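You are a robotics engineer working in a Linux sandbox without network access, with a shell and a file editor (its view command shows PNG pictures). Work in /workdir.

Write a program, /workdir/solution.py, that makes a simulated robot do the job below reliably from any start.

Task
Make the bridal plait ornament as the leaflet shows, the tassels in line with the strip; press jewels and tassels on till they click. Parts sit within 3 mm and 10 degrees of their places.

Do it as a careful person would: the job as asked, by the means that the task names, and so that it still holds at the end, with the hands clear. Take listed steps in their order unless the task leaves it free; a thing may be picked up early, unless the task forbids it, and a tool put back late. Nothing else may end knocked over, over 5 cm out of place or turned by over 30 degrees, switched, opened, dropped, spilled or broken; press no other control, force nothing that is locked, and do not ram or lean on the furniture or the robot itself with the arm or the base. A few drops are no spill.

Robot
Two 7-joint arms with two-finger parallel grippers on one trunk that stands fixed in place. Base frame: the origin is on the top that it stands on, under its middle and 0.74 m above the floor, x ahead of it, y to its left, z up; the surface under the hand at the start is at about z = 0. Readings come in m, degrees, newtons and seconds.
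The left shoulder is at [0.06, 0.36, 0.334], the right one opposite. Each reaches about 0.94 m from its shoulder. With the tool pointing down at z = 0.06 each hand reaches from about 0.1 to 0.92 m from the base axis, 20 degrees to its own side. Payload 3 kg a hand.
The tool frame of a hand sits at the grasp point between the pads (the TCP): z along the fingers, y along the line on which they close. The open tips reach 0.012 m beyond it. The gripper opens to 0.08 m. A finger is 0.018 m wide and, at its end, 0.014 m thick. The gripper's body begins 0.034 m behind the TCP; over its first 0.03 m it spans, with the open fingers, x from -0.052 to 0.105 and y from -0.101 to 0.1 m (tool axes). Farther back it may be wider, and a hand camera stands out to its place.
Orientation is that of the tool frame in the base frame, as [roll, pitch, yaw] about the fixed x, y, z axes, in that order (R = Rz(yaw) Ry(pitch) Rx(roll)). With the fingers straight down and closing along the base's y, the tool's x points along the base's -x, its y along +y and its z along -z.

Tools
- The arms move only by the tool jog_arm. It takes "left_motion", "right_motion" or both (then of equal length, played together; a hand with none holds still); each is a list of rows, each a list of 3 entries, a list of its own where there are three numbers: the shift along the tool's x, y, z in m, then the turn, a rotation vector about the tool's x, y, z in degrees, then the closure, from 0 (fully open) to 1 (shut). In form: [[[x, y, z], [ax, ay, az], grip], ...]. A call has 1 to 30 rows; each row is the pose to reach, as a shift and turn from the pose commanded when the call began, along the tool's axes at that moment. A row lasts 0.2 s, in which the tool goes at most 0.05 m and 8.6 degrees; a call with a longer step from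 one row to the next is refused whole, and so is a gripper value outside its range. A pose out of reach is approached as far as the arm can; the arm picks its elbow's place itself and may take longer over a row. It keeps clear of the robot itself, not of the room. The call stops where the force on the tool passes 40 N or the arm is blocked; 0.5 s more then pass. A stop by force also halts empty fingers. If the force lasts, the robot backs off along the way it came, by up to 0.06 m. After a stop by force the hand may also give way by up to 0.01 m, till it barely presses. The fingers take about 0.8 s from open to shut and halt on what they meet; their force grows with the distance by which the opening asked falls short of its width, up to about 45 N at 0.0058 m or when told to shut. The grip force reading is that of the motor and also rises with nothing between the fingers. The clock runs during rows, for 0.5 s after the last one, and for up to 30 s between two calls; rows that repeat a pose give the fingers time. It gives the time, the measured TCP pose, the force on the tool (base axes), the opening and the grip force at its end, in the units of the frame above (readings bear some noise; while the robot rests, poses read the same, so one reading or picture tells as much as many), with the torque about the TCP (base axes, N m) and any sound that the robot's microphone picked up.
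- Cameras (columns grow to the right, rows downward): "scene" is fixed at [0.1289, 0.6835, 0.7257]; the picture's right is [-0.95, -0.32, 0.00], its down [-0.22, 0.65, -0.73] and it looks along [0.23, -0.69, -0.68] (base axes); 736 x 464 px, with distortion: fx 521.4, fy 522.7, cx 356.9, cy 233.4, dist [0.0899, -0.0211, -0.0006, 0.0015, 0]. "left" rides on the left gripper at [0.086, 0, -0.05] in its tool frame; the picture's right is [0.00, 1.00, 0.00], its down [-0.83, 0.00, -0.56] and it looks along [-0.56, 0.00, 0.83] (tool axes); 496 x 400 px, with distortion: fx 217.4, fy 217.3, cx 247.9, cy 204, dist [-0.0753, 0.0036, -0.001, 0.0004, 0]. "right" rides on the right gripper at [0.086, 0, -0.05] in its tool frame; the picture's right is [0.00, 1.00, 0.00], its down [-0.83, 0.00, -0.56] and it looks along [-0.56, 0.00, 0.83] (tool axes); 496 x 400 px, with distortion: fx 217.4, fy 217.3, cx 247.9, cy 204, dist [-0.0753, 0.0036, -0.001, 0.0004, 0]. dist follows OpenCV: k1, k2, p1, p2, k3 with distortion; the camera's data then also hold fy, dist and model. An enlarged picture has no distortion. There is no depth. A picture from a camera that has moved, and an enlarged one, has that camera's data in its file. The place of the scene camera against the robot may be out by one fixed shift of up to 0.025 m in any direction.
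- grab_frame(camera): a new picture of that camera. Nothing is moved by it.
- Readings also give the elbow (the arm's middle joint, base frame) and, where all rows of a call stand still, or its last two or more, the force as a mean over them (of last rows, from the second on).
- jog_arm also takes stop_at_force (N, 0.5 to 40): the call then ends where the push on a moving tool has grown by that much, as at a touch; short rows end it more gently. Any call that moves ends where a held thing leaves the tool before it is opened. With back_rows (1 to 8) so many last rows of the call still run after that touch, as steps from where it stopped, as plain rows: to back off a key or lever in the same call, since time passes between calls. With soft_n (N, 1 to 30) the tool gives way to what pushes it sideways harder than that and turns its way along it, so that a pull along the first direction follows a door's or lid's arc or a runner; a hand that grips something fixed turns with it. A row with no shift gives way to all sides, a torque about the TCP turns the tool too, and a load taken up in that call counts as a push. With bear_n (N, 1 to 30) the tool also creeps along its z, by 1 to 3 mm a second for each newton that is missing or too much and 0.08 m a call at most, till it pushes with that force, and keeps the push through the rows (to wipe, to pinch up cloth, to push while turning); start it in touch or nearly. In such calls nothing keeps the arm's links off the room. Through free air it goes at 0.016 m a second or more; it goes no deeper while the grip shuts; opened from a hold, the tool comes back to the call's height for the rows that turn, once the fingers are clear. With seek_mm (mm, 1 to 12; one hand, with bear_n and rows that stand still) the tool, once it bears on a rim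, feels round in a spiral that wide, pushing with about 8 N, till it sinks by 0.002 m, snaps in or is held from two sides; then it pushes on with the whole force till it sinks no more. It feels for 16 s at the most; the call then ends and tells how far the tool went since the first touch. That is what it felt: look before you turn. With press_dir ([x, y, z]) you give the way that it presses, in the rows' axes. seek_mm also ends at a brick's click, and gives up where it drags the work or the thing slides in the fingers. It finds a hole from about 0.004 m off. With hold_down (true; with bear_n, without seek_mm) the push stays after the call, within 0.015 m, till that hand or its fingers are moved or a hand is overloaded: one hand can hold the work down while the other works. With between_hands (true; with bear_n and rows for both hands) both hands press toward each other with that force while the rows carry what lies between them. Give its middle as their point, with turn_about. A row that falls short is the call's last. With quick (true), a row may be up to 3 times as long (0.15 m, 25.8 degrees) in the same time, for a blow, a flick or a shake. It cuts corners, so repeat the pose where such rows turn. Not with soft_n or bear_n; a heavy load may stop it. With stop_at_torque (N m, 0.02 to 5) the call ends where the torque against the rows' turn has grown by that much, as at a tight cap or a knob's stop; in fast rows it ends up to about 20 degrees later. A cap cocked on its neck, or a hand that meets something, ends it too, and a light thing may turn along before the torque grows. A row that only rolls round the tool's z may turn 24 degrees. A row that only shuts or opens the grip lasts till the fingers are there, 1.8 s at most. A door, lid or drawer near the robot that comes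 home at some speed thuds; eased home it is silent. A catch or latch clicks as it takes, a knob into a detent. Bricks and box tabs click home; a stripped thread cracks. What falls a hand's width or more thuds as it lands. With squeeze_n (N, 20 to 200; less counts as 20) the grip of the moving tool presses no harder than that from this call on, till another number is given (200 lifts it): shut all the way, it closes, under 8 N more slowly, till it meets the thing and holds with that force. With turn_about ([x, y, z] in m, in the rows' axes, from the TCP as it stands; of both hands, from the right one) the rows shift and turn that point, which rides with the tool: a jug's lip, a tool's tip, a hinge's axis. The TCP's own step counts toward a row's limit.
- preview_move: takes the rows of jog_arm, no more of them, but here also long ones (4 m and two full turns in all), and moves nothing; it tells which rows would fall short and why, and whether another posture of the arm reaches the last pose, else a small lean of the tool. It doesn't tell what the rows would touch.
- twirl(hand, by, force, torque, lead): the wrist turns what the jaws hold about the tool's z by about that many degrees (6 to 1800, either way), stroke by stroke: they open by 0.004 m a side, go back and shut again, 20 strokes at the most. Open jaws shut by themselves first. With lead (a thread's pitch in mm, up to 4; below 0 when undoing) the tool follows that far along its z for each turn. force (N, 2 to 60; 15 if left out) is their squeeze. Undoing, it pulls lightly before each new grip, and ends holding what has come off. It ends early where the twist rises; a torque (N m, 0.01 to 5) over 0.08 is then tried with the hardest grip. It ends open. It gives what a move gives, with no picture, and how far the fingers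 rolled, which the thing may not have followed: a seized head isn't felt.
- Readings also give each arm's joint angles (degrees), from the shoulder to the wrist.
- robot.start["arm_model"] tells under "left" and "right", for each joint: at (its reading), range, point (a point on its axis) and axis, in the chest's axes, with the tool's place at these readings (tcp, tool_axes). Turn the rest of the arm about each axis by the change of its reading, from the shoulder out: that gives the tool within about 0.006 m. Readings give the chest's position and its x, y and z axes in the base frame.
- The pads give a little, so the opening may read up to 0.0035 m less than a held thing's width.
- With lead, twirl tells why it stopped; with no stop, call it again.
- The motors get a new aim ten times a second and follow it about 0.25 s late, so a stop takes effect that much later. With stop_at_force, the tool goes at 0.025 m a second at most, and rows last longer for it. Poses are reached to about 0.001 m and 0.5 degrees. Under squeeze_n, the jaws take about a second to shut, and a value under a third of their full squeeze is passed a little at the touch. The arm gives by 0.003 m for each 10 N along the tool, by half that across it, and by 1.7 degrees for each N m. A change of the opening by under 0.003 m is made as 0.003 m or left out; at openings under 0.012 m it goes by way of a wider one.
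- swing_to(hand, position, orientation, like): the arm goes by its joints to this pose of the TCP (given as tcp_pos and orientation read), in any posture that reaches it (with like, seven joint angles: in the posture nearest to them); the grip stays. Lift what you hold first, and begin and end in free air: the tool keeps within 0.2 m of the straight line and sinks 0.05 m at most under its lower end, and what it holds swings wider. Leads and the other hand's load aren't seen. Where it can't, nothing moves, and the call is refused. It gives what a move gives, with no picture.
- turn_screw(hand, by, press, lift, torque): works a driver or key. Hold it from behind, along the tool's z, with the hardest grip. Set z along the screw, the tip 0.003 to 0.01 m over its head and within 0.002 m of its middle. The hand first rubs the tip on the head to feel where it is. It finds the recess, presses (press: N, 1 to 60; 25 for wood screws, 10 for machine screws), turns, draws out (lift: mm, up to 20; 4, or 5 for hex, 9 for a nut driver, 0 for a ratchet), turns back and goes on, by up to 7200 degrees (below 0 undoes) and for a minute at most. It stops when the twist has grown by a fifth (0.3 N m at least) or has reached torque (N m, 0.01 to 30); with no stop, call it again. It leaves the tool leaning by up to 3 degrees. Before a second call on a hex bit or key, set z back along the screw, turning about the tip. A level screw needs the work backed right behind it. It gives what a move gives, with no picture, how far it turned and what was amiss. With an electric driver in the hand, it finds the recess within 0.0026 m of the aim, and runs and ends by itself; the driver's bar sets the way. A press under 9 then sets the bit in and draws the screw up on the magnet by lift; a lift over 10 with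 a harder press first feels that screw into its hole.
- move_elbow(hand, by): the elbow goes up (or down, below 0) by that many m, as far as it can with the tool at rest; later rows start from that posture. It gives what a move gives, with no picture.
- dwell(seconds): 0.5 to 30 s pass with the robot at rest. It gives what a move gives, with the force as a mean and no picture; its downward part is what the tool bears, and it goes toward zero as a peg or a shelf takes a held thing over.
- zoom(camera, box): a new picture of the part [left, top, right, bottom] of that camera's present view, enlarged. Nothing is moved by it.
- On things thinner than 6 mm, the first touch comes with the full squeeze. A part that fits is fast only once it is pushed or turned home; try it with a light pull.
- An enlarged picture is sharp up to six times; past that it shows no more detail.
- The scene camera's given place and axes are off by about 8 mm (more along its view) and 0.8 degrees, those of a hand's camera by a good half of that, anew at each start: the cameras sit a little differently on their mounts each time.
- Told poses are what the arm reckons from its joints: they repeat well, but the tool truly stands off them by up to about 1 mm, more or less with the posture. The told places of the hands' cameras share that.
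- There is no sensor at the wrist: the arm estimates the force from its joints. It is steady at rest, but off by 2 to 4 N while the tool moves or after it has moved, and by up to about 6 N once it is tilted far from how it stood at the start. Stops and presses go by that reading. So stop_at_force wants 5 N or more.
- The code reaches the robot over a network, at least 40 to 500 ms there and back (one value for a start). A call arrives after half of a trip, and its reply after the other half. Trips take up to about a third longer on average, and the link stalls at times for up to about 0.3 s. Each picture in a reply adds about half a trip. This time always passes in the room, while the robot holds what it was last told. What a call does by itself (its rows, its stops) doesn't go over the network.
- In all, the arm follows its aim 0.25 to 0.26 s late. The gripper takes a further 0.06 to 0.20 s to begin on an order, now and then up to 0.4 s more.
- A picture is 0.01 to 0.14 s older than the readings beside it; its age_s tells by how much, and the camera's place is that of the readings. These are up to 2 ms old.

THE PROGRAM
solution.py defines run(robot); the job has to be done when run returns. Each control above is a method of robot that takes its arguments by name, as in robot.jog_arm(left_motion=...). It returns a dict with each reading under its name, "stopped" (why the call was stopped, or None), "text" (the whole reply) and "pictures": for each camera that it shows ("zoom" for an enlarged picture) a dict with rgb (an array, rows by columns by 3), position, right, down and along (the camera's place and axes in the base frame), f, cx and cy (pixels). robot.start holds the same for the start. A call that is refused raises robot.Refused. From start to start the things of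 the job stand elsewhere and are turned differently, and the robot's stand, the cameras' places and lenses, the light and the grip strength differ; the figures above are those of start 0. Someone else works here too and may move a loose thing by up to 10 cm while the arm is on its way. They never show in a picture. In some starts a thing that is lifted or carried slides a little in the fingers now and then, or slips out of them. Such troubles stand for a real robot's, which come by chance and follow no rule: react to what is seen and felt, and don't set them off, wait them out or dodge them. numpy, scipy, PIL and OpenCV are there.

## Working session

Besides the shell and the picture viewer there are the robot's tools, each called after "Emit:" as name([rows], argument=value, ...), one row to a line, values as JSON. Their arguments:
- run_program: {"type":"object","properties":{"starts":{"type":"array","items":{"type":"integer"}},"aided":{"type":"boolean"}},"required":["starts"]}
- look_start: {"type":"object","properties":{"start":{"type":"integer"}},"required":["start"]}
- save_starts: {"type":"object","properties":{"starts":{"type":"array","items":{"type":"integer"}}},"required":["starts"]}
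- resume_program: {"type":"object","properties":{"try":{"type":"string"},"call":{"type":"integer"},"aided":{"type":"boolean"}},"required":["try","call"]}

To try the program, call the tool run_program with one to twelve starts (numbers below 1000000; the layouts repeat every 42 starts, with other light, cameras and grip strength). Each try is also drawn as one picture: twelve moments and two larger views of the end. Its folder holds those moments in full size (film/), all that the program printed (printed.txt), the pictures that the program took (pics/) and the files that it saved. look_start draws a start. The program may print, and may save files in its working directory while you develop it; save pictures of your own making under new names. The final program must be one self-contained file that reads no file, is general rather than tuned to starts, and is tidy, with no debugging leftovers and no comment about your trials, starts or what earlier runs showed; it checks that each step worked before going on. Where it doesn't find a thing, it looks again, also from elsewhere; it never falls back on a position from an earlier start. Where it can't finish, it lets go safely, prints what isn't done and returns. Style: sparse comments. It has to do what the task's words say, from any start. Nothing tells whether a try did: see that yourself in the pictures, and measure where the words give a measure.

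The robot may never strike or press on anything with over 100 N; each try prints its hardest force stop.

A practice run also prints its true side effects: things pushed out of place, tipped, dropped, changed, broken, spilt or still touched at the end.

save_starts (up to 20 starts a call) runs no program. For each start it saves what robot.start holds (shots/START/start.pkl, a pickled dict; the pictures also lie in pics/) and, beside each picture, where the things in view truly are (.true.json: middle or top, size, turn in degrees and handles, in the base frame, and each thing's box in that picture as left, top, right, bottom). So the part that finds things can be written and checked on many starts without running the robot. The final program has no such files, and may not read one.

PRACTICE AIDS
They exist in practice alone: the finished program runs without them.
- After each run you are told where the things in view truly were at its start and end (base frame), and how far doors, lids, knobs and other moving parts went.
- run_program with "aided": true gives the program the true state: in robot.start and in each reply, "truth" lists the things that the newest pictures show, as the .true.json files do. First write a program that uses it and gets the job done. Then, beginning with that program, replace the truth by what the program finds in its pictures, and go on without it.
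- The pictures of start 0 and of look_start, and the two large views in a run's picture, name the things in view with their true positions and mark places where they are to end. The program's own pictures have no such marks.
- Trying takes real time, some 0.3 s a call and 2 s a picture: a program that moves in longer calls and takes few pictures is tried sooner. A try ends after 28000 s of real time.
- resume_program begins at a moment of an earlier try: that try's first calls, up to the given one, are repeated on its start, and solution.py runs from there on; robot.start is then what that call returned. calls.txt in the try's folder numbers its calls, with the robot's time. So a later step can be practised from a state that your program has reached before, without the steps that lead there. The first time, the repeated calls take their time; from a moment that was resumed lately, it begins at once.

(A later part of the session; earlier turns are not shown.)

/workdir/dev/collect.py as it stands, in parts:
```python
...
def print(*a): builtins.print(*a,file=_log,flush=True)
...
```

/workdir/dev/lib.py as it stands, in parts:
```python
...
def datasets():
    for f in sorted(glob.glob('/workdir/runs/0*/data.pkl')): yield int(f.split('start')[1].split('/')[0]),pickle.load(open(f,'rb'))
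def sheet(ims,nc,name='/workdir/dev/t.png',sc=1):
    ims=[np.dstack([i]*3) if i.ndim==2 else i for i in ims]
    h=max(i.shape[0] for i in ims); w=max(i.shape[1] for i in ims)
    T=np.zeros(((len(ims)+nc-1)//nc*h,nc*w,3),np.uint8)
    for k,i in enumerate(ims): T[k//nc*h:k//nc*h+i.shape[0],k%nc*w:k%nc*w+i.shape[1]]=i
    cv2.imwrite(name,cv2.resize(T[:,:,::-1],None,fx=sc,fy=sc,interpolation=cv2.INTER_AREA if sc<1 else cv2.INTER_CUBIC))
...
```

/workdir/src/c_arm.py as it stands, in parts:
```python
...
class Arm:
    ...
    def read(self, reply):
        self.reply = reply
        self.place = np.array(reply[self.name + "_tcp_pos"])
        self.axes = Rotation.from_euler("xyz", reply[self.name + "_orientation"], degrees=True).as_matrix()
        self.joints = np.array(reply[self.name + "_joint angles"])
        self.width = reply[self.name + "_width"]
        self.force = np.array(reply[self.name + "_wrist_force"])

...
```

View /workdir/dev/t.png

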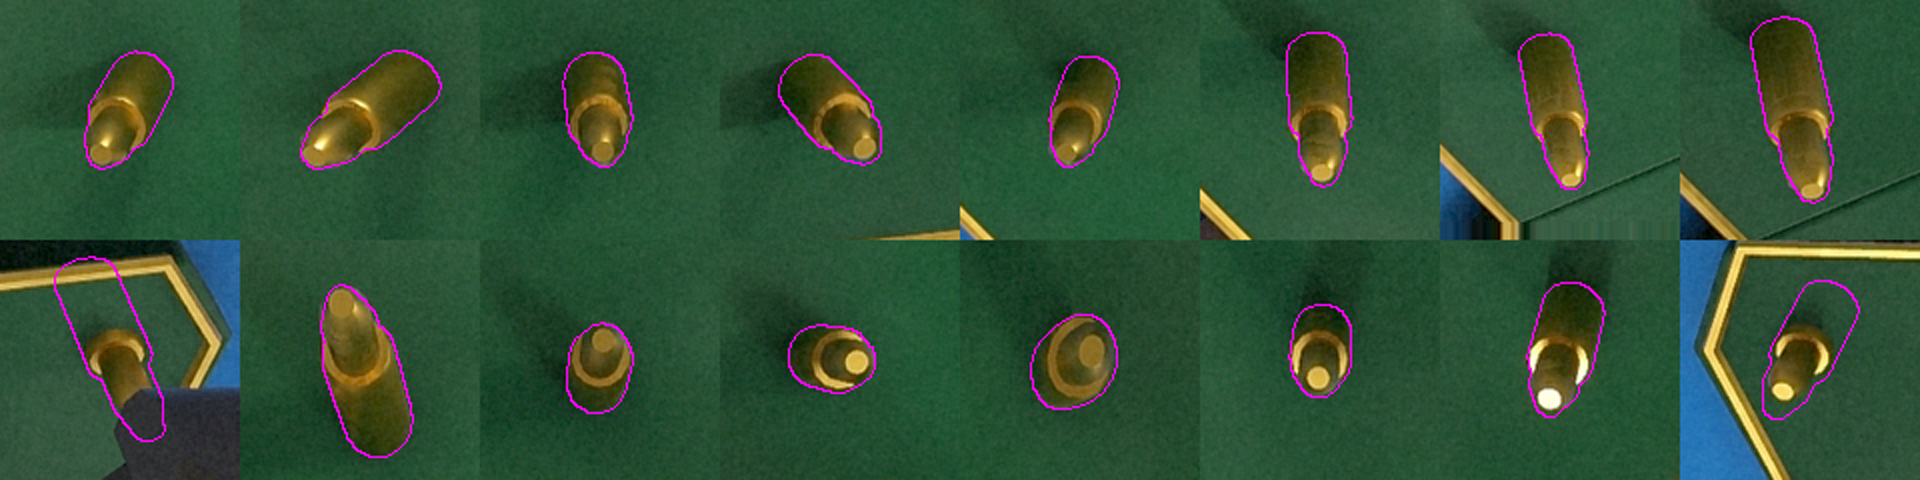

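```bash
cd /workdir && ls && ls src dev runs && cat src/a_geom.py src/b_vision.py
```

```text
dev
pics
runs
shots
solution.py
src
start0
dev:
base0.py
cal1.py
collect.py
lib.py
m0.png
m1.png
m2.png
m3.png
mont.py
prev.py
prev2.py
t.png
tile.py

runs:
002_start1
005_start6
006_start1
007_start6
007_start9
008_start9
009_start6
009_start9
010_start6
011_start9
012_start1
013_start1
014_start10
014_start15
014_start18
014_start25
014_start3
014_start31
014_start34
014_start37

src:
a_geom.py
b_vision.py
c_arm.py
import copy

import cv2
import numpy as np
from scipy import ndimage
from scipy.optimize import least_squares
from scipy.spatial.transform import Rotation

MM = 0.001
UP = np.array([0.0, 0.0, 1.0])


# ---------------------------------------------------------------- geometry

def unit(v):
    return v / (np.linalg.norm(v, axis=-1, keepdims=True) + 1e-12)


def wrap(angle):
    return (angle + 180) % 360 - 180


def bearing(v):
    return np.degrees(np.arctan2(v[1], v[0]))


def level(angle):
    return np.array([np.cos(np.radians(angle)), np.sin(np.radians(angle)), 0.0])


def apart(a, b):
    return np.hypot(a[0] - b[0], a[1] - b[1])


def at_height(p, z):
    return np.array([p[0], p[1], z])


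def turn(vector):
    return Rotation.from_rotvec(vector, degrees=True).as_matrix()


def tool_axes(heading, tilt=0.0):
    """Fingers down with the camera toward `heading`; a positive tilt raises the camera."""
    c, s = np.cos(np.radians(tilt)), np.sin(np.radians(tilt))
    x, z = level(heading) * c + UP * s, level(heading) * s - UP * c
    return np.column_stack([x, level(heading - 90), z])


class View:
    """An enlarged hand picture with the camera's mounting error taken out."""

    def __init__(self, picture, mount):
        self.rgb = picture.get("rgb")
        self.f, self.centre = picture["f"], np.array([picture["cx"], picture["cy"]])
        self.told_axes = np.column_stack([picture[k] for k in ("right", "down", "along")])
        self.told_place = np.array(picture["position"])
        self.remount(mount)

    def remount(self, mount):
        self.place = self.told_place + self.told_axes @ mount[:3]
        self.axes = self.told_axes @ turn(mount[3:])

    def project(self, points):
        q = (points - self.place) @ self.axes
        return self.centre + self.f * q[..., :2] / np.maximum(q[..., 2:], 1e-3)

    def scale(self, point):
        return self.f / ((point - self.place) @ self.axes[:, 2])

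    def hit(self, pixel, z):
        ray = self.axes @ np.append((pixel - self.centre) / self.f, 1)
        return self.place + ray * (z - self.place[2]) / ray[2]


# ---------------------------------------------------------------- part models and their fitting

BODY, WHITE, BLACK, HOLE, GEM = range(1, 6)


def lathe(profile, sides=20, axis=2):
    """Points of a convex turned piece; the profile lists (position on the axis, radius) in mm."""
    points = [at_height(r * level(a), z) for z, r in profile for a in np.arange(sides) * 360 / sides]
    return np.roll(points, axis + 1, axis=1) * MM


def beads(count, ring, height, radius, axis=2):
    ball = lathe([(radius * np.sin(a), radius * np.cos(a)) for a in np.radians([-75, -38, 0, 38, 75])], 10)
    return [(WHITE, ball + centre) for centre in lathe([(height, ring)], count, axis)]


class Shape:
    """Labelled convex pieces, drawn from far to near. A piece may name the point that it is ranked by."""

    def __init__(self, pieces):
        self.labels = [piece[0] for piece in pieces]
        self.points = np.vstack([piece[1] for piece in pieces])
        self.ends = np.cumsum([0] + [len(piece[1]) for piece in pieces])
        self.ranks = np.array([piece[2] if len(piece) > 2 else piece[1].mean(0) for piece in pieces])

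    def draw(self, view, place, axes):
        """Label picture of the shape and the pixel of its top left corner."""
        pixels = view.project(self.points @ axes.T + place)
        corner = np.floor(pixels.min(0)).astype(int)
        fixed = np.rint((pixels - corner) * 16).astype(np.int32)
        canvas = np.zeros(fixed.max(0)[::-1] // 16 + 2, np.uint8)
        for i in np.argsort(self.ranks @ ((view.place - place) @ axes), kind="stable"):
            cv2.fillConvexPoly(canvas, cv2.convexHull(fixed[self.ends[i]:self.ends[i + 1]]), self.labels[i], shift=4)
        return canvas, corner

    def score(self, views, place, axes):
        """Area (mm2, mean of the views) where the pictures agree with the shape, less that where they don't."""
        total = 0.0
        for view in views:
            canvas, (u, v) = self.draw(view, place, axes)
            canvas = canvas[max(-v, 0):, max(-u, 0):]
            index = view.index[max(v, 0):, max(u, 0):][:canvas.shape[0], :canvas.shape[1]]
            agreed = view.evidence.take(index + canvas[:index.shape[0], :index.shape[1]]).sum()
            total += agreed * (unit(place - view.place) @ view.axes[:, 2]) / (view.scale(place) * MM) ** 2
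        return total / len(views)


def shrunk(view, maps, factor=1.0):
    """A copy of the view that carries one evidence map (-1 to 1) for each label."""
    small = copy.copy(view)
    layers = [cv2.resize(np.float32(maps.get(label, 0 * maps[BODY])), None, fx=factor, fy=factor,
                         interpolation=cv2.INTER_AREA) for label in range(GEM + 1)]
    small.evidence = np.dstack(layers)
    small.index = np.arange(layers[0].size, dtype=np.int32).reshape(layers[0].shape) * len(layers)
    small.f, small.centre = view.f * factor, (view.centre + 0.5) * factor - 0.5
    return small


def climb(gain, size, step=1.0, finest=0.1):
    """Pattern search from zero for the top of `gain`."""
    x, best = np.zeros(size), gain(np.zeros(size))
    for _ in range(60):
        origin = x
        for direction in np.eye(size) * step:
            for trial in (x + direction, x - direction):
                if (value := gain(trial)) > best:
                    x, best = trial, value
                    break
        stride = x - origin
        while stride.any() and (value := gain(x + stride)) > best:
            x, best = x + stride, value
        if not stride.any():
            step /= 2
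            if step < finest:
                break
    return x, best


def logs(rgb, blur=0.8):
    return np.moveaxis(np.log(cv2.GaussianBlur(np.float32(rgb), (0, 0), blur) + 4), 2, 0)


def ramp(value, low, high):
    return np.clip((value - low) / (high - low), 0, 1)


def stud_evidence(rgb):
    r, g, b = logs(rgb)
    return {BODY: 2 * ramp(2 * r - g - b, -0.8, 0.4) - 1}
```

```bash
cd /workdir && cat src/c_arm.py dev/lib.py dev/tile.py
```

```text
# ---------------------------------------------------------------- arms

CAMERA_PLACE = np.array([0.086, 0.0, -0.05])
CAMERA_AXES = np.array([[0, -0.827, -0.562], [1, 0, 0], [0, -0.562, 0.827]])
TRAVEL_Z = 0.085


class Setback(Exception):
    """A step did not work; the job looks again and retries."""


class Chain:
    """Kinematics of one arm, from the robot's own model."""

    def __init__(self, start, name):
        model = {key: np.array(value) for key, value in start["arm_model"][name].items()}
        self.zero, self.limits, self.tool = model["at"], model["range"], model["tool_axes"].T
        self.hinges = unit(model["axis"])
        self.points = np.vstack([model["point"], model["tcp"]]) + start["chest position"]

    def forward(self, joints):
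        turns = turn(self.hinges * (joints - self.zero)[:, None])
        points, hinges, frame = [self.points[0]], [], np.eye(3)
        for i, link in enumerate(np.diff(self.points, axis=0)):
            hinges.append(frame @ self.hinges[i])
            frame = frame @ turns[i]
            points.append(points[-1] + frame @ link)
        return np.array(points), np.array(hinges), frame @ self.tool

    def solve(self, place, axes, guess):
        """Joint angles for the pose, with the upper arm's twist kept as guessed; None if there are none."""
        joints, free = np.array(guess, float), [0, 1, 3, 4, 5, 6]
        for _ in range(40):
            points, hinges, frame = self.forward(joints)
            error = np.append(place - points[-1], 0.3 * Rotation.from_matrix(axes @ frame.T).as_rotvec())
            if np.linalg.norm(error) < 0.3 * MM:
                inside = (joints > self.limits[:, 0] + 6) & (joints < self.limits[:, 1] - 6)
                return joints if inside.all() else None
            jacobian = np.hstack([np.cross(hinges, points[-1] - points[:-1]), 0.3 * hinges])[free]
            step = np.degrees(np.linalg.solve(jacobian @ jacobian.T + 1e-4 * np.eye(6), jacobian @ error))
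            joints[free] += step * min(1, 20 / np.abs(step).max())
        return None


class Arm:
    def __init__(self, robot, name):
        self.robot, self.name = robot, name
        self.chain = Chain(robot.start, name)
        self.side = 1 if name == "left" else -1
        self.shoulder = self.chain.points[0]
        self.lens = robot.start["pictures"][name]
        self.mount = np.zeros(6)
        self.closure = 0.0
        self.parked = False
        self.read(robot.start)

    def read(self, reply):
        self.reply = reply
        self.place = np.array(reply[self.name + "_tcp_pos"])
        self.axes = Rotation.from_euler("xyz", reply[self.name + "_orientation"], degrees=True).as_matrix()
        self.joints = np.array(reply[self.name + "_joint angles"])
        self.width = reply[self.name + "_width"]
        self.force = np.array(reply[self.name + "_wrist_force"])

    def polar(self, place, axes):
        """Radius, azimuth and height about the shoulder, then wrist roll and tilt."""
        azimuth = bearing(place - self.shoulder)
        roll = wrap(self.side * (bearing(axes[:, 1]) - 90 - azimuth) + 45) - 45
        tilt = np.degrees(np.arctan2(axes[2, 0], -axes[2, 2]))
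        return np.array([apart(place, self.shoulder), azimuth, place[2], roll, tilt])

    def route(self, poses, step=0.04, swing=7.0):
        """Poses from here through `poses`, on arcs about the shoulder and within the wrist's roll."""
        out, last = [], self.polar(self.place, self.axes)
        for pose in poses:
            goal = self.polar(*pose)
            d = goal - last
            length = np.linalg.norm([d[0], np.radians(d[1]) * max(goal[0], last[0]), d[2]])
            angle = np.hypot(d[1] + self.side * d[3], d[4])
            for share in np.linspace(0, 1, int(max(length / step, angle / swing)) + 2)[1:]:
                radius, azimuth, z, roll, tilt = last + share * d
                out.append((at_height(self.shoulder + radius * level(azimuth), z),
                            tool_axes(180 + azimuth + self.side * roll, tilt)))
            last = goal
        return out

    def rows(self, poses):
        return {self.name + "_motion": [
            [((place - self.place) @ self.axes).tolist(),
             Rotation.from_matrix(self.axes.T @ axes).as_rotvec(degrees=True).tolist(), self.closure]
            for place, axes in poses]}

    def jog(self, poses, **options):
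        self.parked = False
        self.read(self.robot.jog_arm(**self.rows(poses), **options))
        return self.reply["stopped"]

    def move(self, *poses, step=0.04):
        path = self.route(poses, step)
        for first in range(0, len(path), 30):
            if self.jog(path[first:first + 30]):
                raise Setback(self.reply["stopped"])
            if np.linalg.norm(self.place - path[first:first + 30][-1][0]) > 6 * MM:
                raise Setback(f"the {self.name} arm fell short")

    def over(self, place, axes):
        """Way points that rise, cross above everything on the table and come down to the pose."""
        way = [(place, axes)]
        if place[2] < TRAVEL_Z:
            way.insert(0, (at_height(place, TRAVEL_Z), axes))
        if self.place[2] < TRAVEL_Z - 5 * MM:
            way.insert(0, (at_height(self.place, TRAVEL_Z), self.axes))
        elif self.place[2] > 0.3 > place[2]:
            way.insert(0, (at_height(place, 0.3), axes))
        return way

    def travel(self, place, axes):
        self.move(*self.over(place, axes))

    def reaches(self, *poses):
        path = self.route(self.over(*poses[0]) + list(poses[1:]), 0.25, 60)
        try:
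            return "fall short" not in self.robot.preview_move(**self.rows(path[:30]))["text"]
        except self.robot.Refused:
            return False

    def strain(self, place, axes):
        """How awkward a pose is for this arm: 0 is easy, infinite is out of range."""
        wrist = place - 0.21 * axes[:, 2]
        radius, _, _, roll, _ = self.polar(wrist, axes)
        if not (0.345 < radius < 0.785 and -198 < roll < 108):
            return np.inf
        return (max(0.42 - radius, radius - 0.72, 0) / 0.05) ** 2 + (max(abs(roll + 45) - 120, 0) / 30) ** 2

    def posture(self, place, axes, twist=0.0):
        _, azimuth, _, roll, _ = self.polar(place, axes)
        return self.chain.solve(place, axes, [-self.side * azimuth - twist, 20, twist, 125, 0, 45, roll])

    def swing(self, place, axes):
        joints = self.posture(place, axes)
        orientation = Rotation.from_matrix(axes).as_euler("xyz", degrees=True)
        self.parked = False
        self.read(self.robot.swing_to(hand=self.name, position=place.tolist(),
                                      orientation=orientation.tolist(), like=joints.tolist()))
        if self.reply["stopped"]:
            raise Setback(self.reply["stopped"])

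    def park(self):
        if not self.parked:
            self.move((at_height(self.place, max(self.place[2], 0.33)), self.axes))
            self.swing(at_height(self.shoulder + [0.47, 0, 0], 0.5), tool_axes(180))
            self.parked = True

    def unpark(self):
        if self.parked:
            self.swing(np.array([0.36, 0.02 * self.side, 0.34]), tool_axes(180 - 50 * self.side))
            self.move((at_height(self.place, 0.2), self.axes))

    def camera(self):
        axes = self.axes @ CAMERA_AXES
        told = dict(position=self.place + self.axes @ CAMERA_PLACE,
                    right=axes[:, 0], down=axes[:, 1], along=axes[:, 2])
        return View({**self.lens, **told}, self.mount)

    def zoom(self, box):
        picture = self.robot.zoom(camera=self.name, box=[int(v) for v in box])["pictures"]["zoom"]
        return View(picture, self.mount)

    def look(self, point, radius):
        """An enlarged picture of what lies within `radius` of the point."""
        camera = self.camera()
        ring = point + radius * np.array([level(a) for a in range(0, 360, 45)]) @ camera.axes.T
        ideal = (camera.project(ring) - camera.centre) / camera.f
        r2 = np.minimum((ideal ** 2).sum(1, keepdims=True), 3)
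        pixels = camera.centre + camera.f * ideal * (1 + self.lens["dist"][0] * r2 + self.lens["dist"][1] * r2 ** 2)
        size = np.array(self.lens["rgb"].shape[1::-1])
        low = np.clip(pixels.min(0), 0, size - 30)
        return self.zoom([*low, *np.clip(pixels.max(0), low + 30, size)])

import pickle,glob,time,sys
for _f in sorted(glob.glob('/workdir/src/[a-y]*.py')): exec(compile(open(_f).read(),_f,'exec'))
np.set_printoptions(suppress=True,precision=2,linewidth=200)
def datasets():
    for f in sorted(glob.glob('/workdir/runs/0*/data.pkl')): yield int(f.split('start')[1].split('/')[0]),pickle.load(open(f,'rb'))
def sheet(ims,nc,name='/workdir/dev/t.png',sc=1):
    ims=[np.dstack([i]*3) if i.ndim==2 else i for i in ims]
    h=max(i.shape[0] for i in ims); w=max(i.shape[1] for i in ims)
    T=np.zeros(((len(ims)+nc-1)//nc*h,nc*w,3),np.uint8)
    for k,i in enumerate(ims): T[k//nc*h:k//nc*h+i.shape[0],k%nc*w:k%nc*w+i.shape[1]]=i
    cv2.imwrite(name,cv2.resize(T[:,:,::-1],None,fx=sc,fy=sc,interpolation=cv2.INTER_AREA if sc<1 else cv2.INTER_CUBIC))
def overlay(view,shape,p,A,crop=None):
    c,(u,v)=shape.draw(view,p,A); im=(255*(view.rgb/255.)**0.7).astype(np.uint8)
    L=cv2.warpAffine(c,np.float32([[1,0,u],[0,1,v]]),im.shape[1::-1],flags=cv2.INTER_NEAREST)
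    e=(L!=np.roll(L,1,0))|(L!=np.roll(L,1,1)); im[e]=(255,0,255)
    if crop: 
        q=view.project(p); im=cv2.getRectSubPix(im,(crop,crop),(float(round(q[0]))+.5,float(round(q[1]))+.5))
    return im
import sys,cv2,numpy as np,os
out=sys.argv[1]; nc=int(sys.argv[2]); sc=float(sys.argv[3]); fs=sys.argv[4:]
ims=[]
for f in fs:
    im=cv2.imread(f); im=cv2.resize(im,None,fx=sc,fy=sc,interpolation=cv2.INTER_CUBIC if sc>1 else cv2.INTER_AREA); cv2.putText(im,os.path.basename(f)[:-4],(3,14),0,0.5,(0,255,255),1); ims.append(im)
h=max(i.shape[0] for i in ims); w=max(i.shape[1] for i in ims)
nr=(len(ims)+nc-1)//nc
T=np.zeros((nr*h,nc*w,3),np.uint8)
for k,i in enumerate(ims): T[k//nc*h:k//nc*h+i.shape[0],k%nc*w:k%nc*w+i.shape[1]]=i
cv2.imwrite(out,T)
```

```bash
cd /workdir && cat dev/cal1.py dev/collect.py
```

```text
exec(open('/workdir/dev/lib.py').read())
def stud(d): return Shape([(BODY,lathe([(-d[0],d[1]),(0,d[1])])),(BODY,lathe([(0,d[2]),(d[3],d[2]),(d[4],d[5])]))])
dims=np.array([11,2.7,1.8,7,10,1.0])
def sights(view,S,z):
    v=shrunk(view,stud_evidence(view.rgb)); out=[]
    m=cv2.morphologyEx(np.uint8(v.evidence[...,1]>0),cv2.MORPH_OPEN,np.ones((15,15),np.uint8))
    n,lab,st,cen=cv2.connectedComponentsWithStats(m)
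    for i in range(1,n):
        if not(300<st[i,4]<3000) or min(cen[i][0],496-cen[i][0],cen[i][1],394-cen[i][1])<55: continue
        p=v.hit(cen[i],z); B=v.axes[:,:2]*MM
        x,s=climb(lambda x:S.score([v],p+B@x,np.eye(3)),2,1,0.02)
        r,g,b=logs(view.rgb); ring=cv2.dilate(np.uint8(lab==i),np.ones((41,41)))>cv2.dilate(np.uint8(lab==i),np.ones((21,21)))
        if ((g>b)&(g>r))[ring].mean()>0.75: out.append((v,v.project(p+B@x),p+B@x))
    return out
for s,D in datasets():
  for arm in ('left','right'):
    if not D['cal'][arm]: continue
    S=stud(dims); obs=[]
    for k,(pic,_,_) in enumerate(D['cal'][arm]): obs+=[(*o,k//3) for o in sights(View(pic,np.zeros(6)),S,0.028)]
    P=[];ids=[]
    for o in obs:
        d=[np.linalg.norm(o[2]-p) for p in P]
        if d and min(d)<0.025: ids.append(np.argmin(d))
        else: ids.append(len(P)); P.append(o[2])
    def res(x):
        r=[]
        for o,i in zip(obs,ids):
            o[0].remount(np.r_[x[:3]*MM,x[3:6]]); p=np.r_[x[7+2*i:9+2*i],x[6]]*MM
            r.append((o[0].project(p)-o[1])/o[0].scale(p)/MM)
        return np.concatenate(r)
    f=least_squares(res,np.r_[np.zeros(6),28,(np.array(P)[:,:2]/MM).ravel()],loss='soft_l1',f_scale=0.3); r=res(f.x)
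    Q=f.x[7:].reshape(-1,2)-D['X0'][:2]/MM
    print(s,arm,len(obs),f.x[:7],'rms %.2f'%r.std(),Q[np.argsort(Q[:,1])].round(1).tolist())
    if s in(6,9):
        pts=[]
        for o,i in zip(obs,ids):
            p=np.r_[f.x[7+2*i:9+2*i],f.x[6]]*MM; q=o[0].hit(o[1],p[2]); pts.append(q)
        x,sc=climb(lambda x:(lambda S:sum(S.score([o[0]],p+x[6]*MM*UP,np.eye(3)) for o,p in zip(obs,pts)))(stud(dims+x[:6])),7,0.4,0.05); dims=dims+x[:6]; print('dims',dims,x[6],sc/len(obs))
        sheet([overlay(o[0],stud(dims),p+x[6]*MM*UP,np.eye(3),120) for o,p in zip(obs,pts)][:16],8,sc=2)

import pickle,time
def box_points(x,y,z,step):
    g=np.stack(np.meshgrid(*[np.linspace(a,b,int(abs(b-a)/step)+2) for a,b in (x,y,z)]),-1).reshape(-1,3)
    return g*MM
HAND=np.vstack([box_points((-20,20),(-102,102),(-100,-34),25),box_points((-52,-20),(-25,25),(-85,-50),25),box_points((72,110),(-22,22),(-80,-42),25),box_points((-65,30),(-65,65),(-140,-110),40),
   [at_height(0.048*level(a),z) for a in range(0,360,30) for z in (-.15,-.2,-.25,-.29)]])
def room_ok(arm,p,R,X0):
    P=HAND@R.T+p
    for y in (.36,-.36):
        if (np.hypot(P[:,0]-.06,P[:,1]-y)<0.105).any(): return False
        if (np.sqrt((P[:,0]-.06)**2+np.maximum(abs(P[:,1]-y)-.07,0)**2+(P[:,2]-.334)**2)<0.085).any(): return False
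    if (np.hypot(P[:,0]+.03,P[:,1])<0.09).any(): return False
    if ((P[:,0]>X0[0]+0.13+0.36*P[:,2])&(abs(P[:,1]-X0[1]-0.06)<0.25)).any(): return False
    if (P[:,1]<X0[1]-0.54).any(): return False
    return True
_log=open('log.txt','w'); import builtins
def print(*a): builtins.print(*a,file=_log,flush=True)
def run(robot):
    arms=[Arm(robot,'left'),Arm(robot,'right')]
    D={'survey':[],'cal':{'left':[],'right':[]},'parts':[],'fing':{}}; T={}
    oz=robot.zoom; last={}
    class Rb:
        def __getattr__(s,k): return getattr(robot,k)
        def zoom(s,**k):
            d=oz(**k); last['p']=dict(d['pictures']['zoom'])
            for t in d.get('truth',[]) if not isinstance(d.get('truth'),dict) else d['truth']['things']: T[(t['name'],tuple(np.round(t['centre'],2)))]=t
            return d
    for a in arms: a.robot=Rb()
    for a in arms: a.park()
    for a in arms:
        a.swing(np.array([0.38,0.2*a.side,0.34]),tool_axes(180,20))
        for u in (40,170,300):
            for v in (0,140):
                a.zoom([u,v,u+156,v+140]); D['survey'].append((a.name,last['p']))
    for a in arms: a.park()
    W=np.array([t['centre'] for t in T.values() if 'wreath' in t['name']])
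    X0=np.array([W[0,0]-0.095,W[:,1].max()-0.332,0.03]); D['X0']=X0
    things=[t for t in T.values() if t['name'] in('jewel','tassel') or 'wreath' in t['name']]
    D['truth']=list(T.values())
    print(len(things),X0)
    for a in arms:
        a.unpark()
        tgt=X0+[0,0,0.005]; tgt[1]=-0.07*a.side if X0[1]>-0.1 else -0.07*a.side-0.07
        az=bearing(tgt-a.shoulder)
        for roll,tilt,xt,zt in ((60,0,.03,.09),(0,0,0.0,.06),(0,25,.06,.10),(-60,0,.06,.09),(-120,0,.0,.09),(-170,0,.03,.09),(-170,20,.03,.06)):
            R=tool_axes(180+az+a.side*roll,tilt); p=tgt-R@[xt,0,zt]
            if not room_ok(a,p,R,X0): print('skip cal',roll); continue
            try: a.travel(p,R)
            except Setback as e: print(e); continue
            print(a.name,roll,tilt,a.reply[a.name+'_joint angles'],((a.place-p)*1000).round(1))
            for dy in (-.06,0,.06):
                a.look(tgt+[0,dy,0],0.035); D['cal'][a.name].append((last['p'],a.place,a.axes))
        a.closure=1; a.jog([(a.place,a.axes)]*6); a.look(a.place,0.018); D['fing'][a.name]=(last['p'],a.place,a.axes); a.closure=0
        for t in sorted(things,key=lambda t:-a.side*t['centre'][1]):
            P=np.array(t['centre'])
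            mine=(P[1]*a.side<0) if P[0]<0.39 or abs(P[1])<0.2 else (P[1]*a.side>0)
            if not mine or ('wreath' in t['name'] and np.random.rand()<0.6): continue
            c=[]
            try:
                a.travel(np.array([0.33,np.clip(a.place[1]*a.side,-0.15,0.0)*a.side,0.15]),tool_axes(bearing(a.axes[:,1])+90))
                if abs(a.joints[2])>20: a.swing(a.place,a.axes)
            except Setback as e: print(e)
            for h in range(0,360,15):
                for tilt in (0,15,30,45,-15,-28):
                    R=tool_axes(h,tilt); ps=[(P-R@o,R) for o in ([.06,0,.075],[0,0,.06])] if tilt<20 else [(P-R@o,R) for o in ([.02,0,.13],[-.02,0,.08])]
                    s=max(a.strain(*q) for q in ps)+abs(tilt)/10+abs(a.polar(*ps[0])[3]-a.polar(a.place,a.axes)[3])/200
                    if s<50 and all(room_ok(a,*q,X0) for q in ps): c.append((s,h,tilt,ps))
            c.sort(key=lambda k:k[0])
            for s,h,tilt,ps in c[:8]:
                if a.reaches((a.place,ps[0][1]),*ps): break
                print('  no reach',h,tilt)
            else: print('NO VIEW',t); continue
            vs=[]
            try:
                a.travel(a.place,ps[0][1])
                for i,q in enumerate(ps):
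                    a.travel(*q) if i==0 else a.move(q)
                    a.look(P,0.026 if t['name']=='jewel' else 0.045); vs.append(last['p'])
            except Setback as e: print(e); continue
            print(a.name,t['name'],P,h,tilt,round(s,2),a.reply[a.name+'_joint angles'],a.reply[a.name+'_elbow'])
            D['parts'].append((t,a.name,vs))
            pickle.dump(D,open('data.pkl','wb'))
        a.travel(np.array([0.33,-0.1*a.side,0.15]),a.axes)
        if a.side>0 and X0[1]>0:
          for i,(pp,h,t) in enumerate((([0.3,-0.05,0.25],0,-20),([0.3,-0.15,0.2],-30,-20),([0.36,0.0,0.45],0,-45))):
            try: a.travel(np.array(pp),tool_axes(h,t))
            except Exception as e: print(e)
            v=a.zoom([60,0,436,300]); cv2.imwrite(f'post{i}.png',v.rgb[::-1,::-1,::-1]); D[f'post{i}']=last['p']
        a.travel(np.array([0.33,-0.1*a.side,0.2]),tool_axes(180-50*a.side))
        a.park(); print(a.reply[a.name+'_joint angles'])
    pickle.dump(D,open('data.pkl','wb'))
```

View /workdir/start0/pics/000_scene.png

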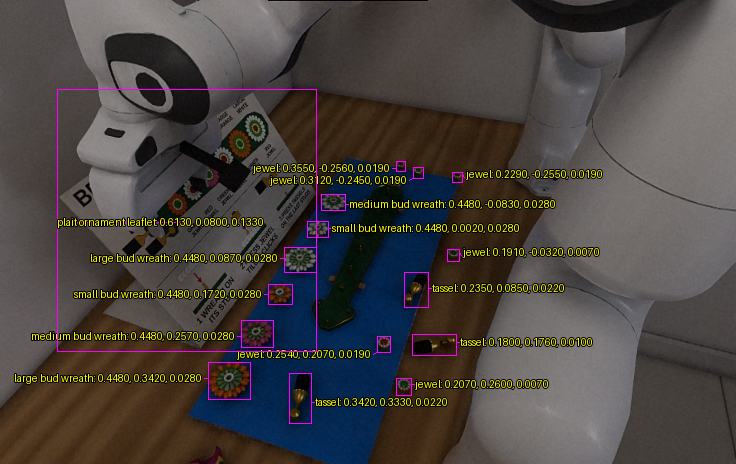

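```bash
cd /workdir && cat > dev/v1.py <<'E'
exec(open('/workdir/dev/lib.py').read())
ims=[]
for s,D in datasets():
    for t,arm,ps in D['parts']:
        if t['name']=='jewel':
            im=(255*(ps[1]['rgb']/255.)**0.8).astype(np.uint8).copy(); im=cv2.resize(im,(248,197),interpolation=cv2.INTER_AREA); cv2.putText(im,f"{s} {len(ims)}",(3,14),0,0.5,(255,255,0),1); ims.append(im)
            if len(ims)<3: print(t)
print(len(ims)); sheet(ims,8)
E
python dev/v1.py
```

```text
{'name': 'jewel', 'centre': [0.134, -0.091, 0.007], 'size': [0.021, 0.021, 0.015], 'yaw': 23.0, 'tilt': 0, 'foot_top_z': [0.0, 0.015]}
{'name': 'jewel', 'centre': [0.14, -0.138, 0.007], 'size': [0.021, 0.021, 0.015], 'yaw': -60.0, 'tilt': 0, 'foot_top_z': [0.0, 0.015]}
52
```

View /workdir/dev/t.png

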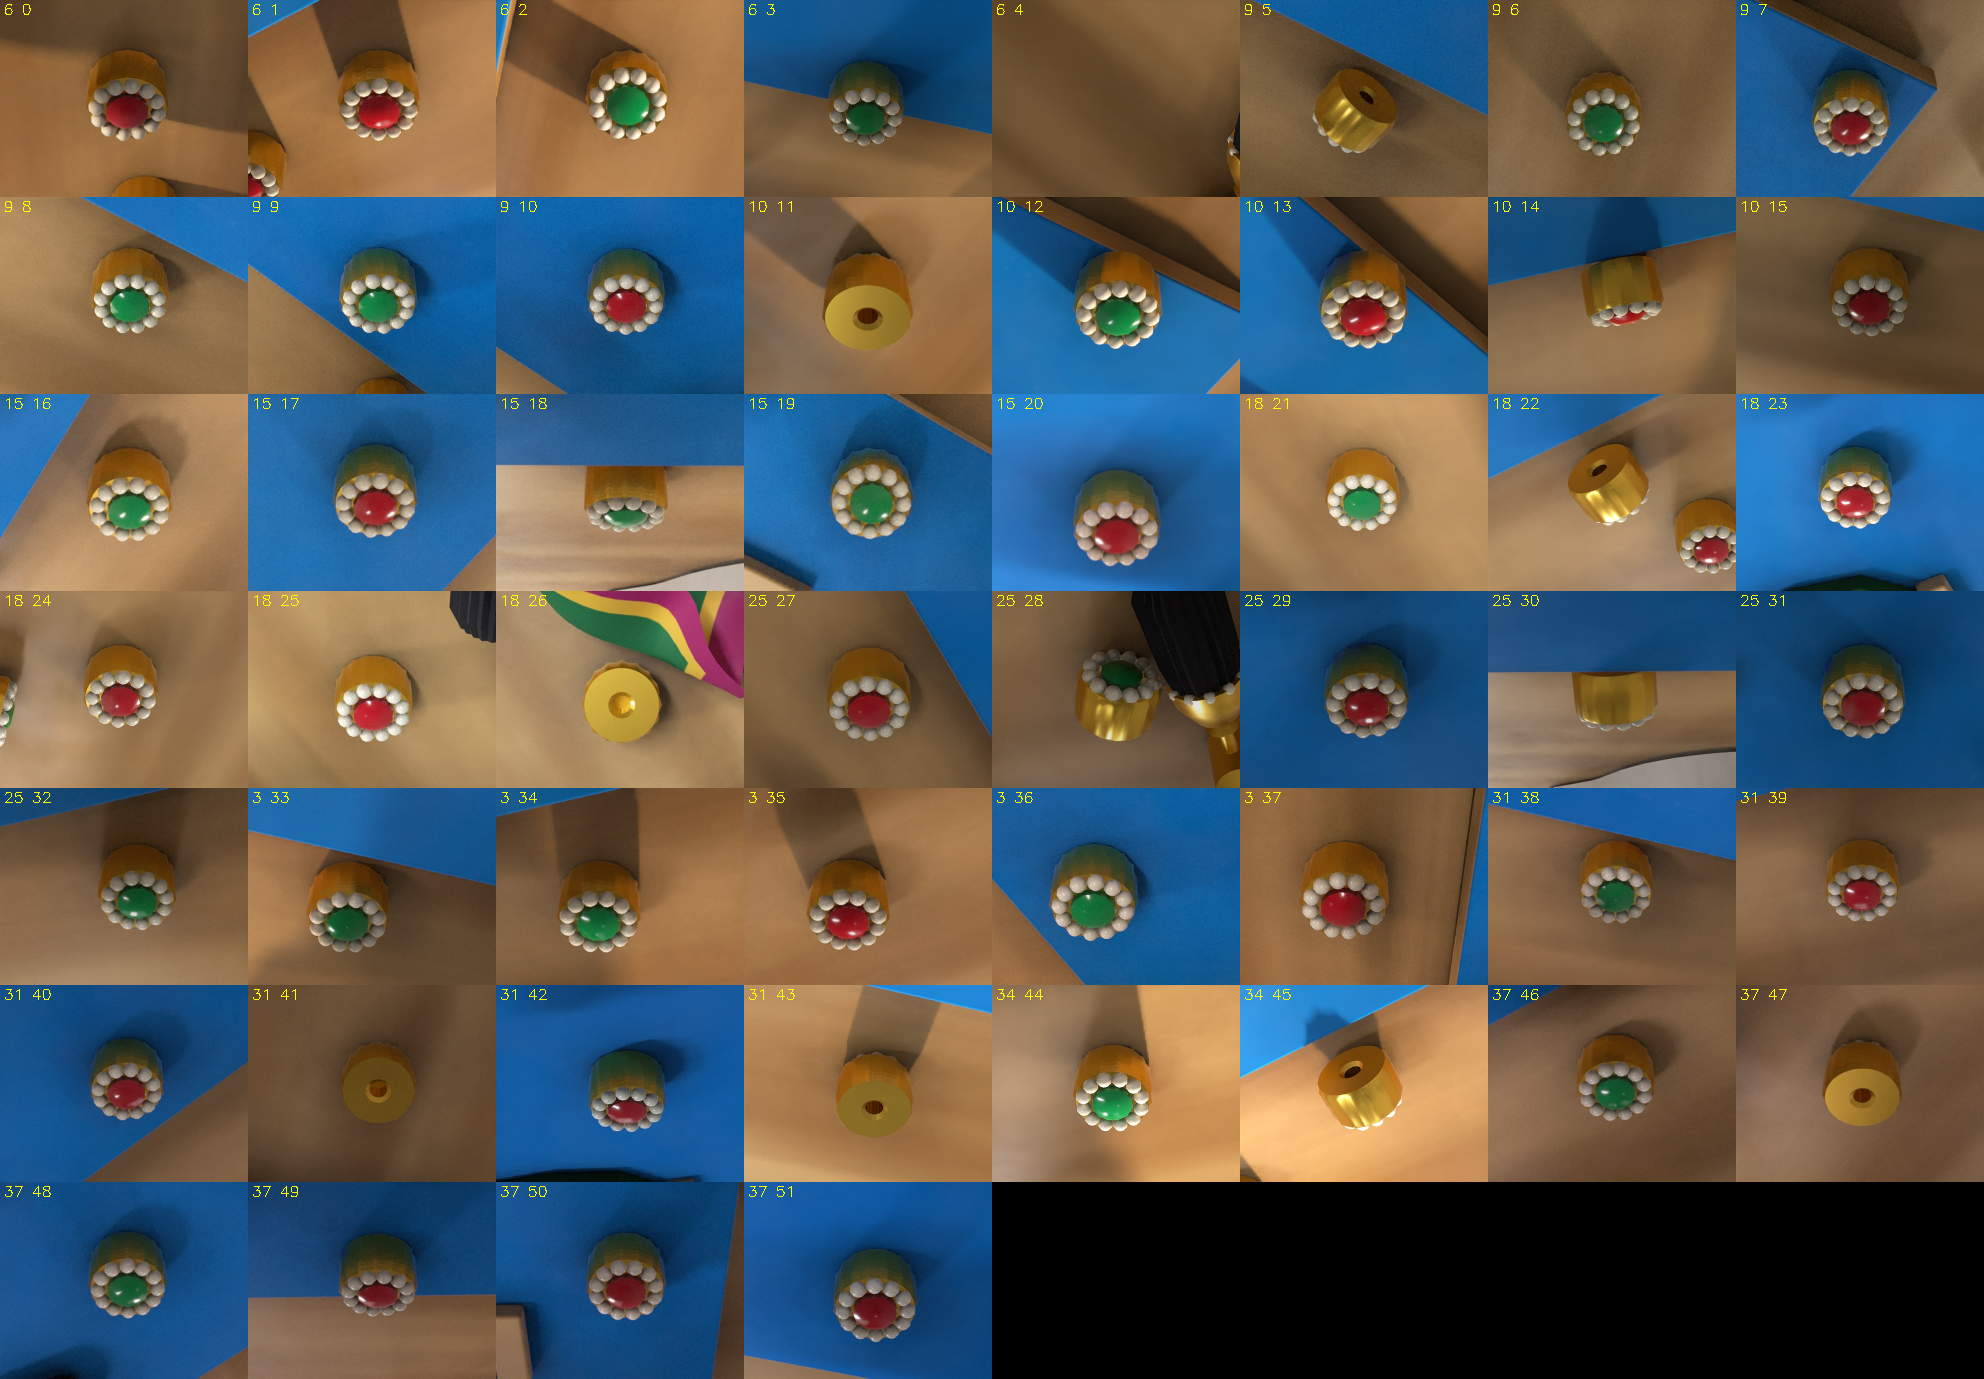

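```bash
cd /workdir && cat > dev/v1.py <<'E'
exec(open('/workdir/dev/lib.py').read())
ims=[]
for nm in ('tassel','wreath'):
  for s,D in datasets():
    for t,arm,ps in D['parts']:
        if nm in t['name']:
            im=(255*(ps[1]['rgb']/255.)**0.8).astype(np.uint8).copy(); im=cv2.resize(im,(248,197),interpolation=cv2.INTER_AREA); cv2.putText(im,f"{s} {len(ims)} {t['yaw']} {t['tilt']}",(3,14),0,0.5,(255,255,0),1); ims.append(im)
            if len(ims)<3: print(t)
print(len(ims)); sheet(ims,8)
E
python dev/v1.py
```

```text
{'name': 'tassel', 'centre': [0.131, 0.127, 0.01], 'size': [0.069, 0.02, 0.021], 'yaw': -141.0, 'tilt': 108, 'foot_top_z': [-0.003, 0.023]}
{'name': 'tassel', 'centre': [0.32, 0.253, 0.022], 'size': [0.069, 0.02, 0.021], 'yaw': -90.0, 'tilt': 1, 'foot_top_z': [0.011, 0.033]}
52
```

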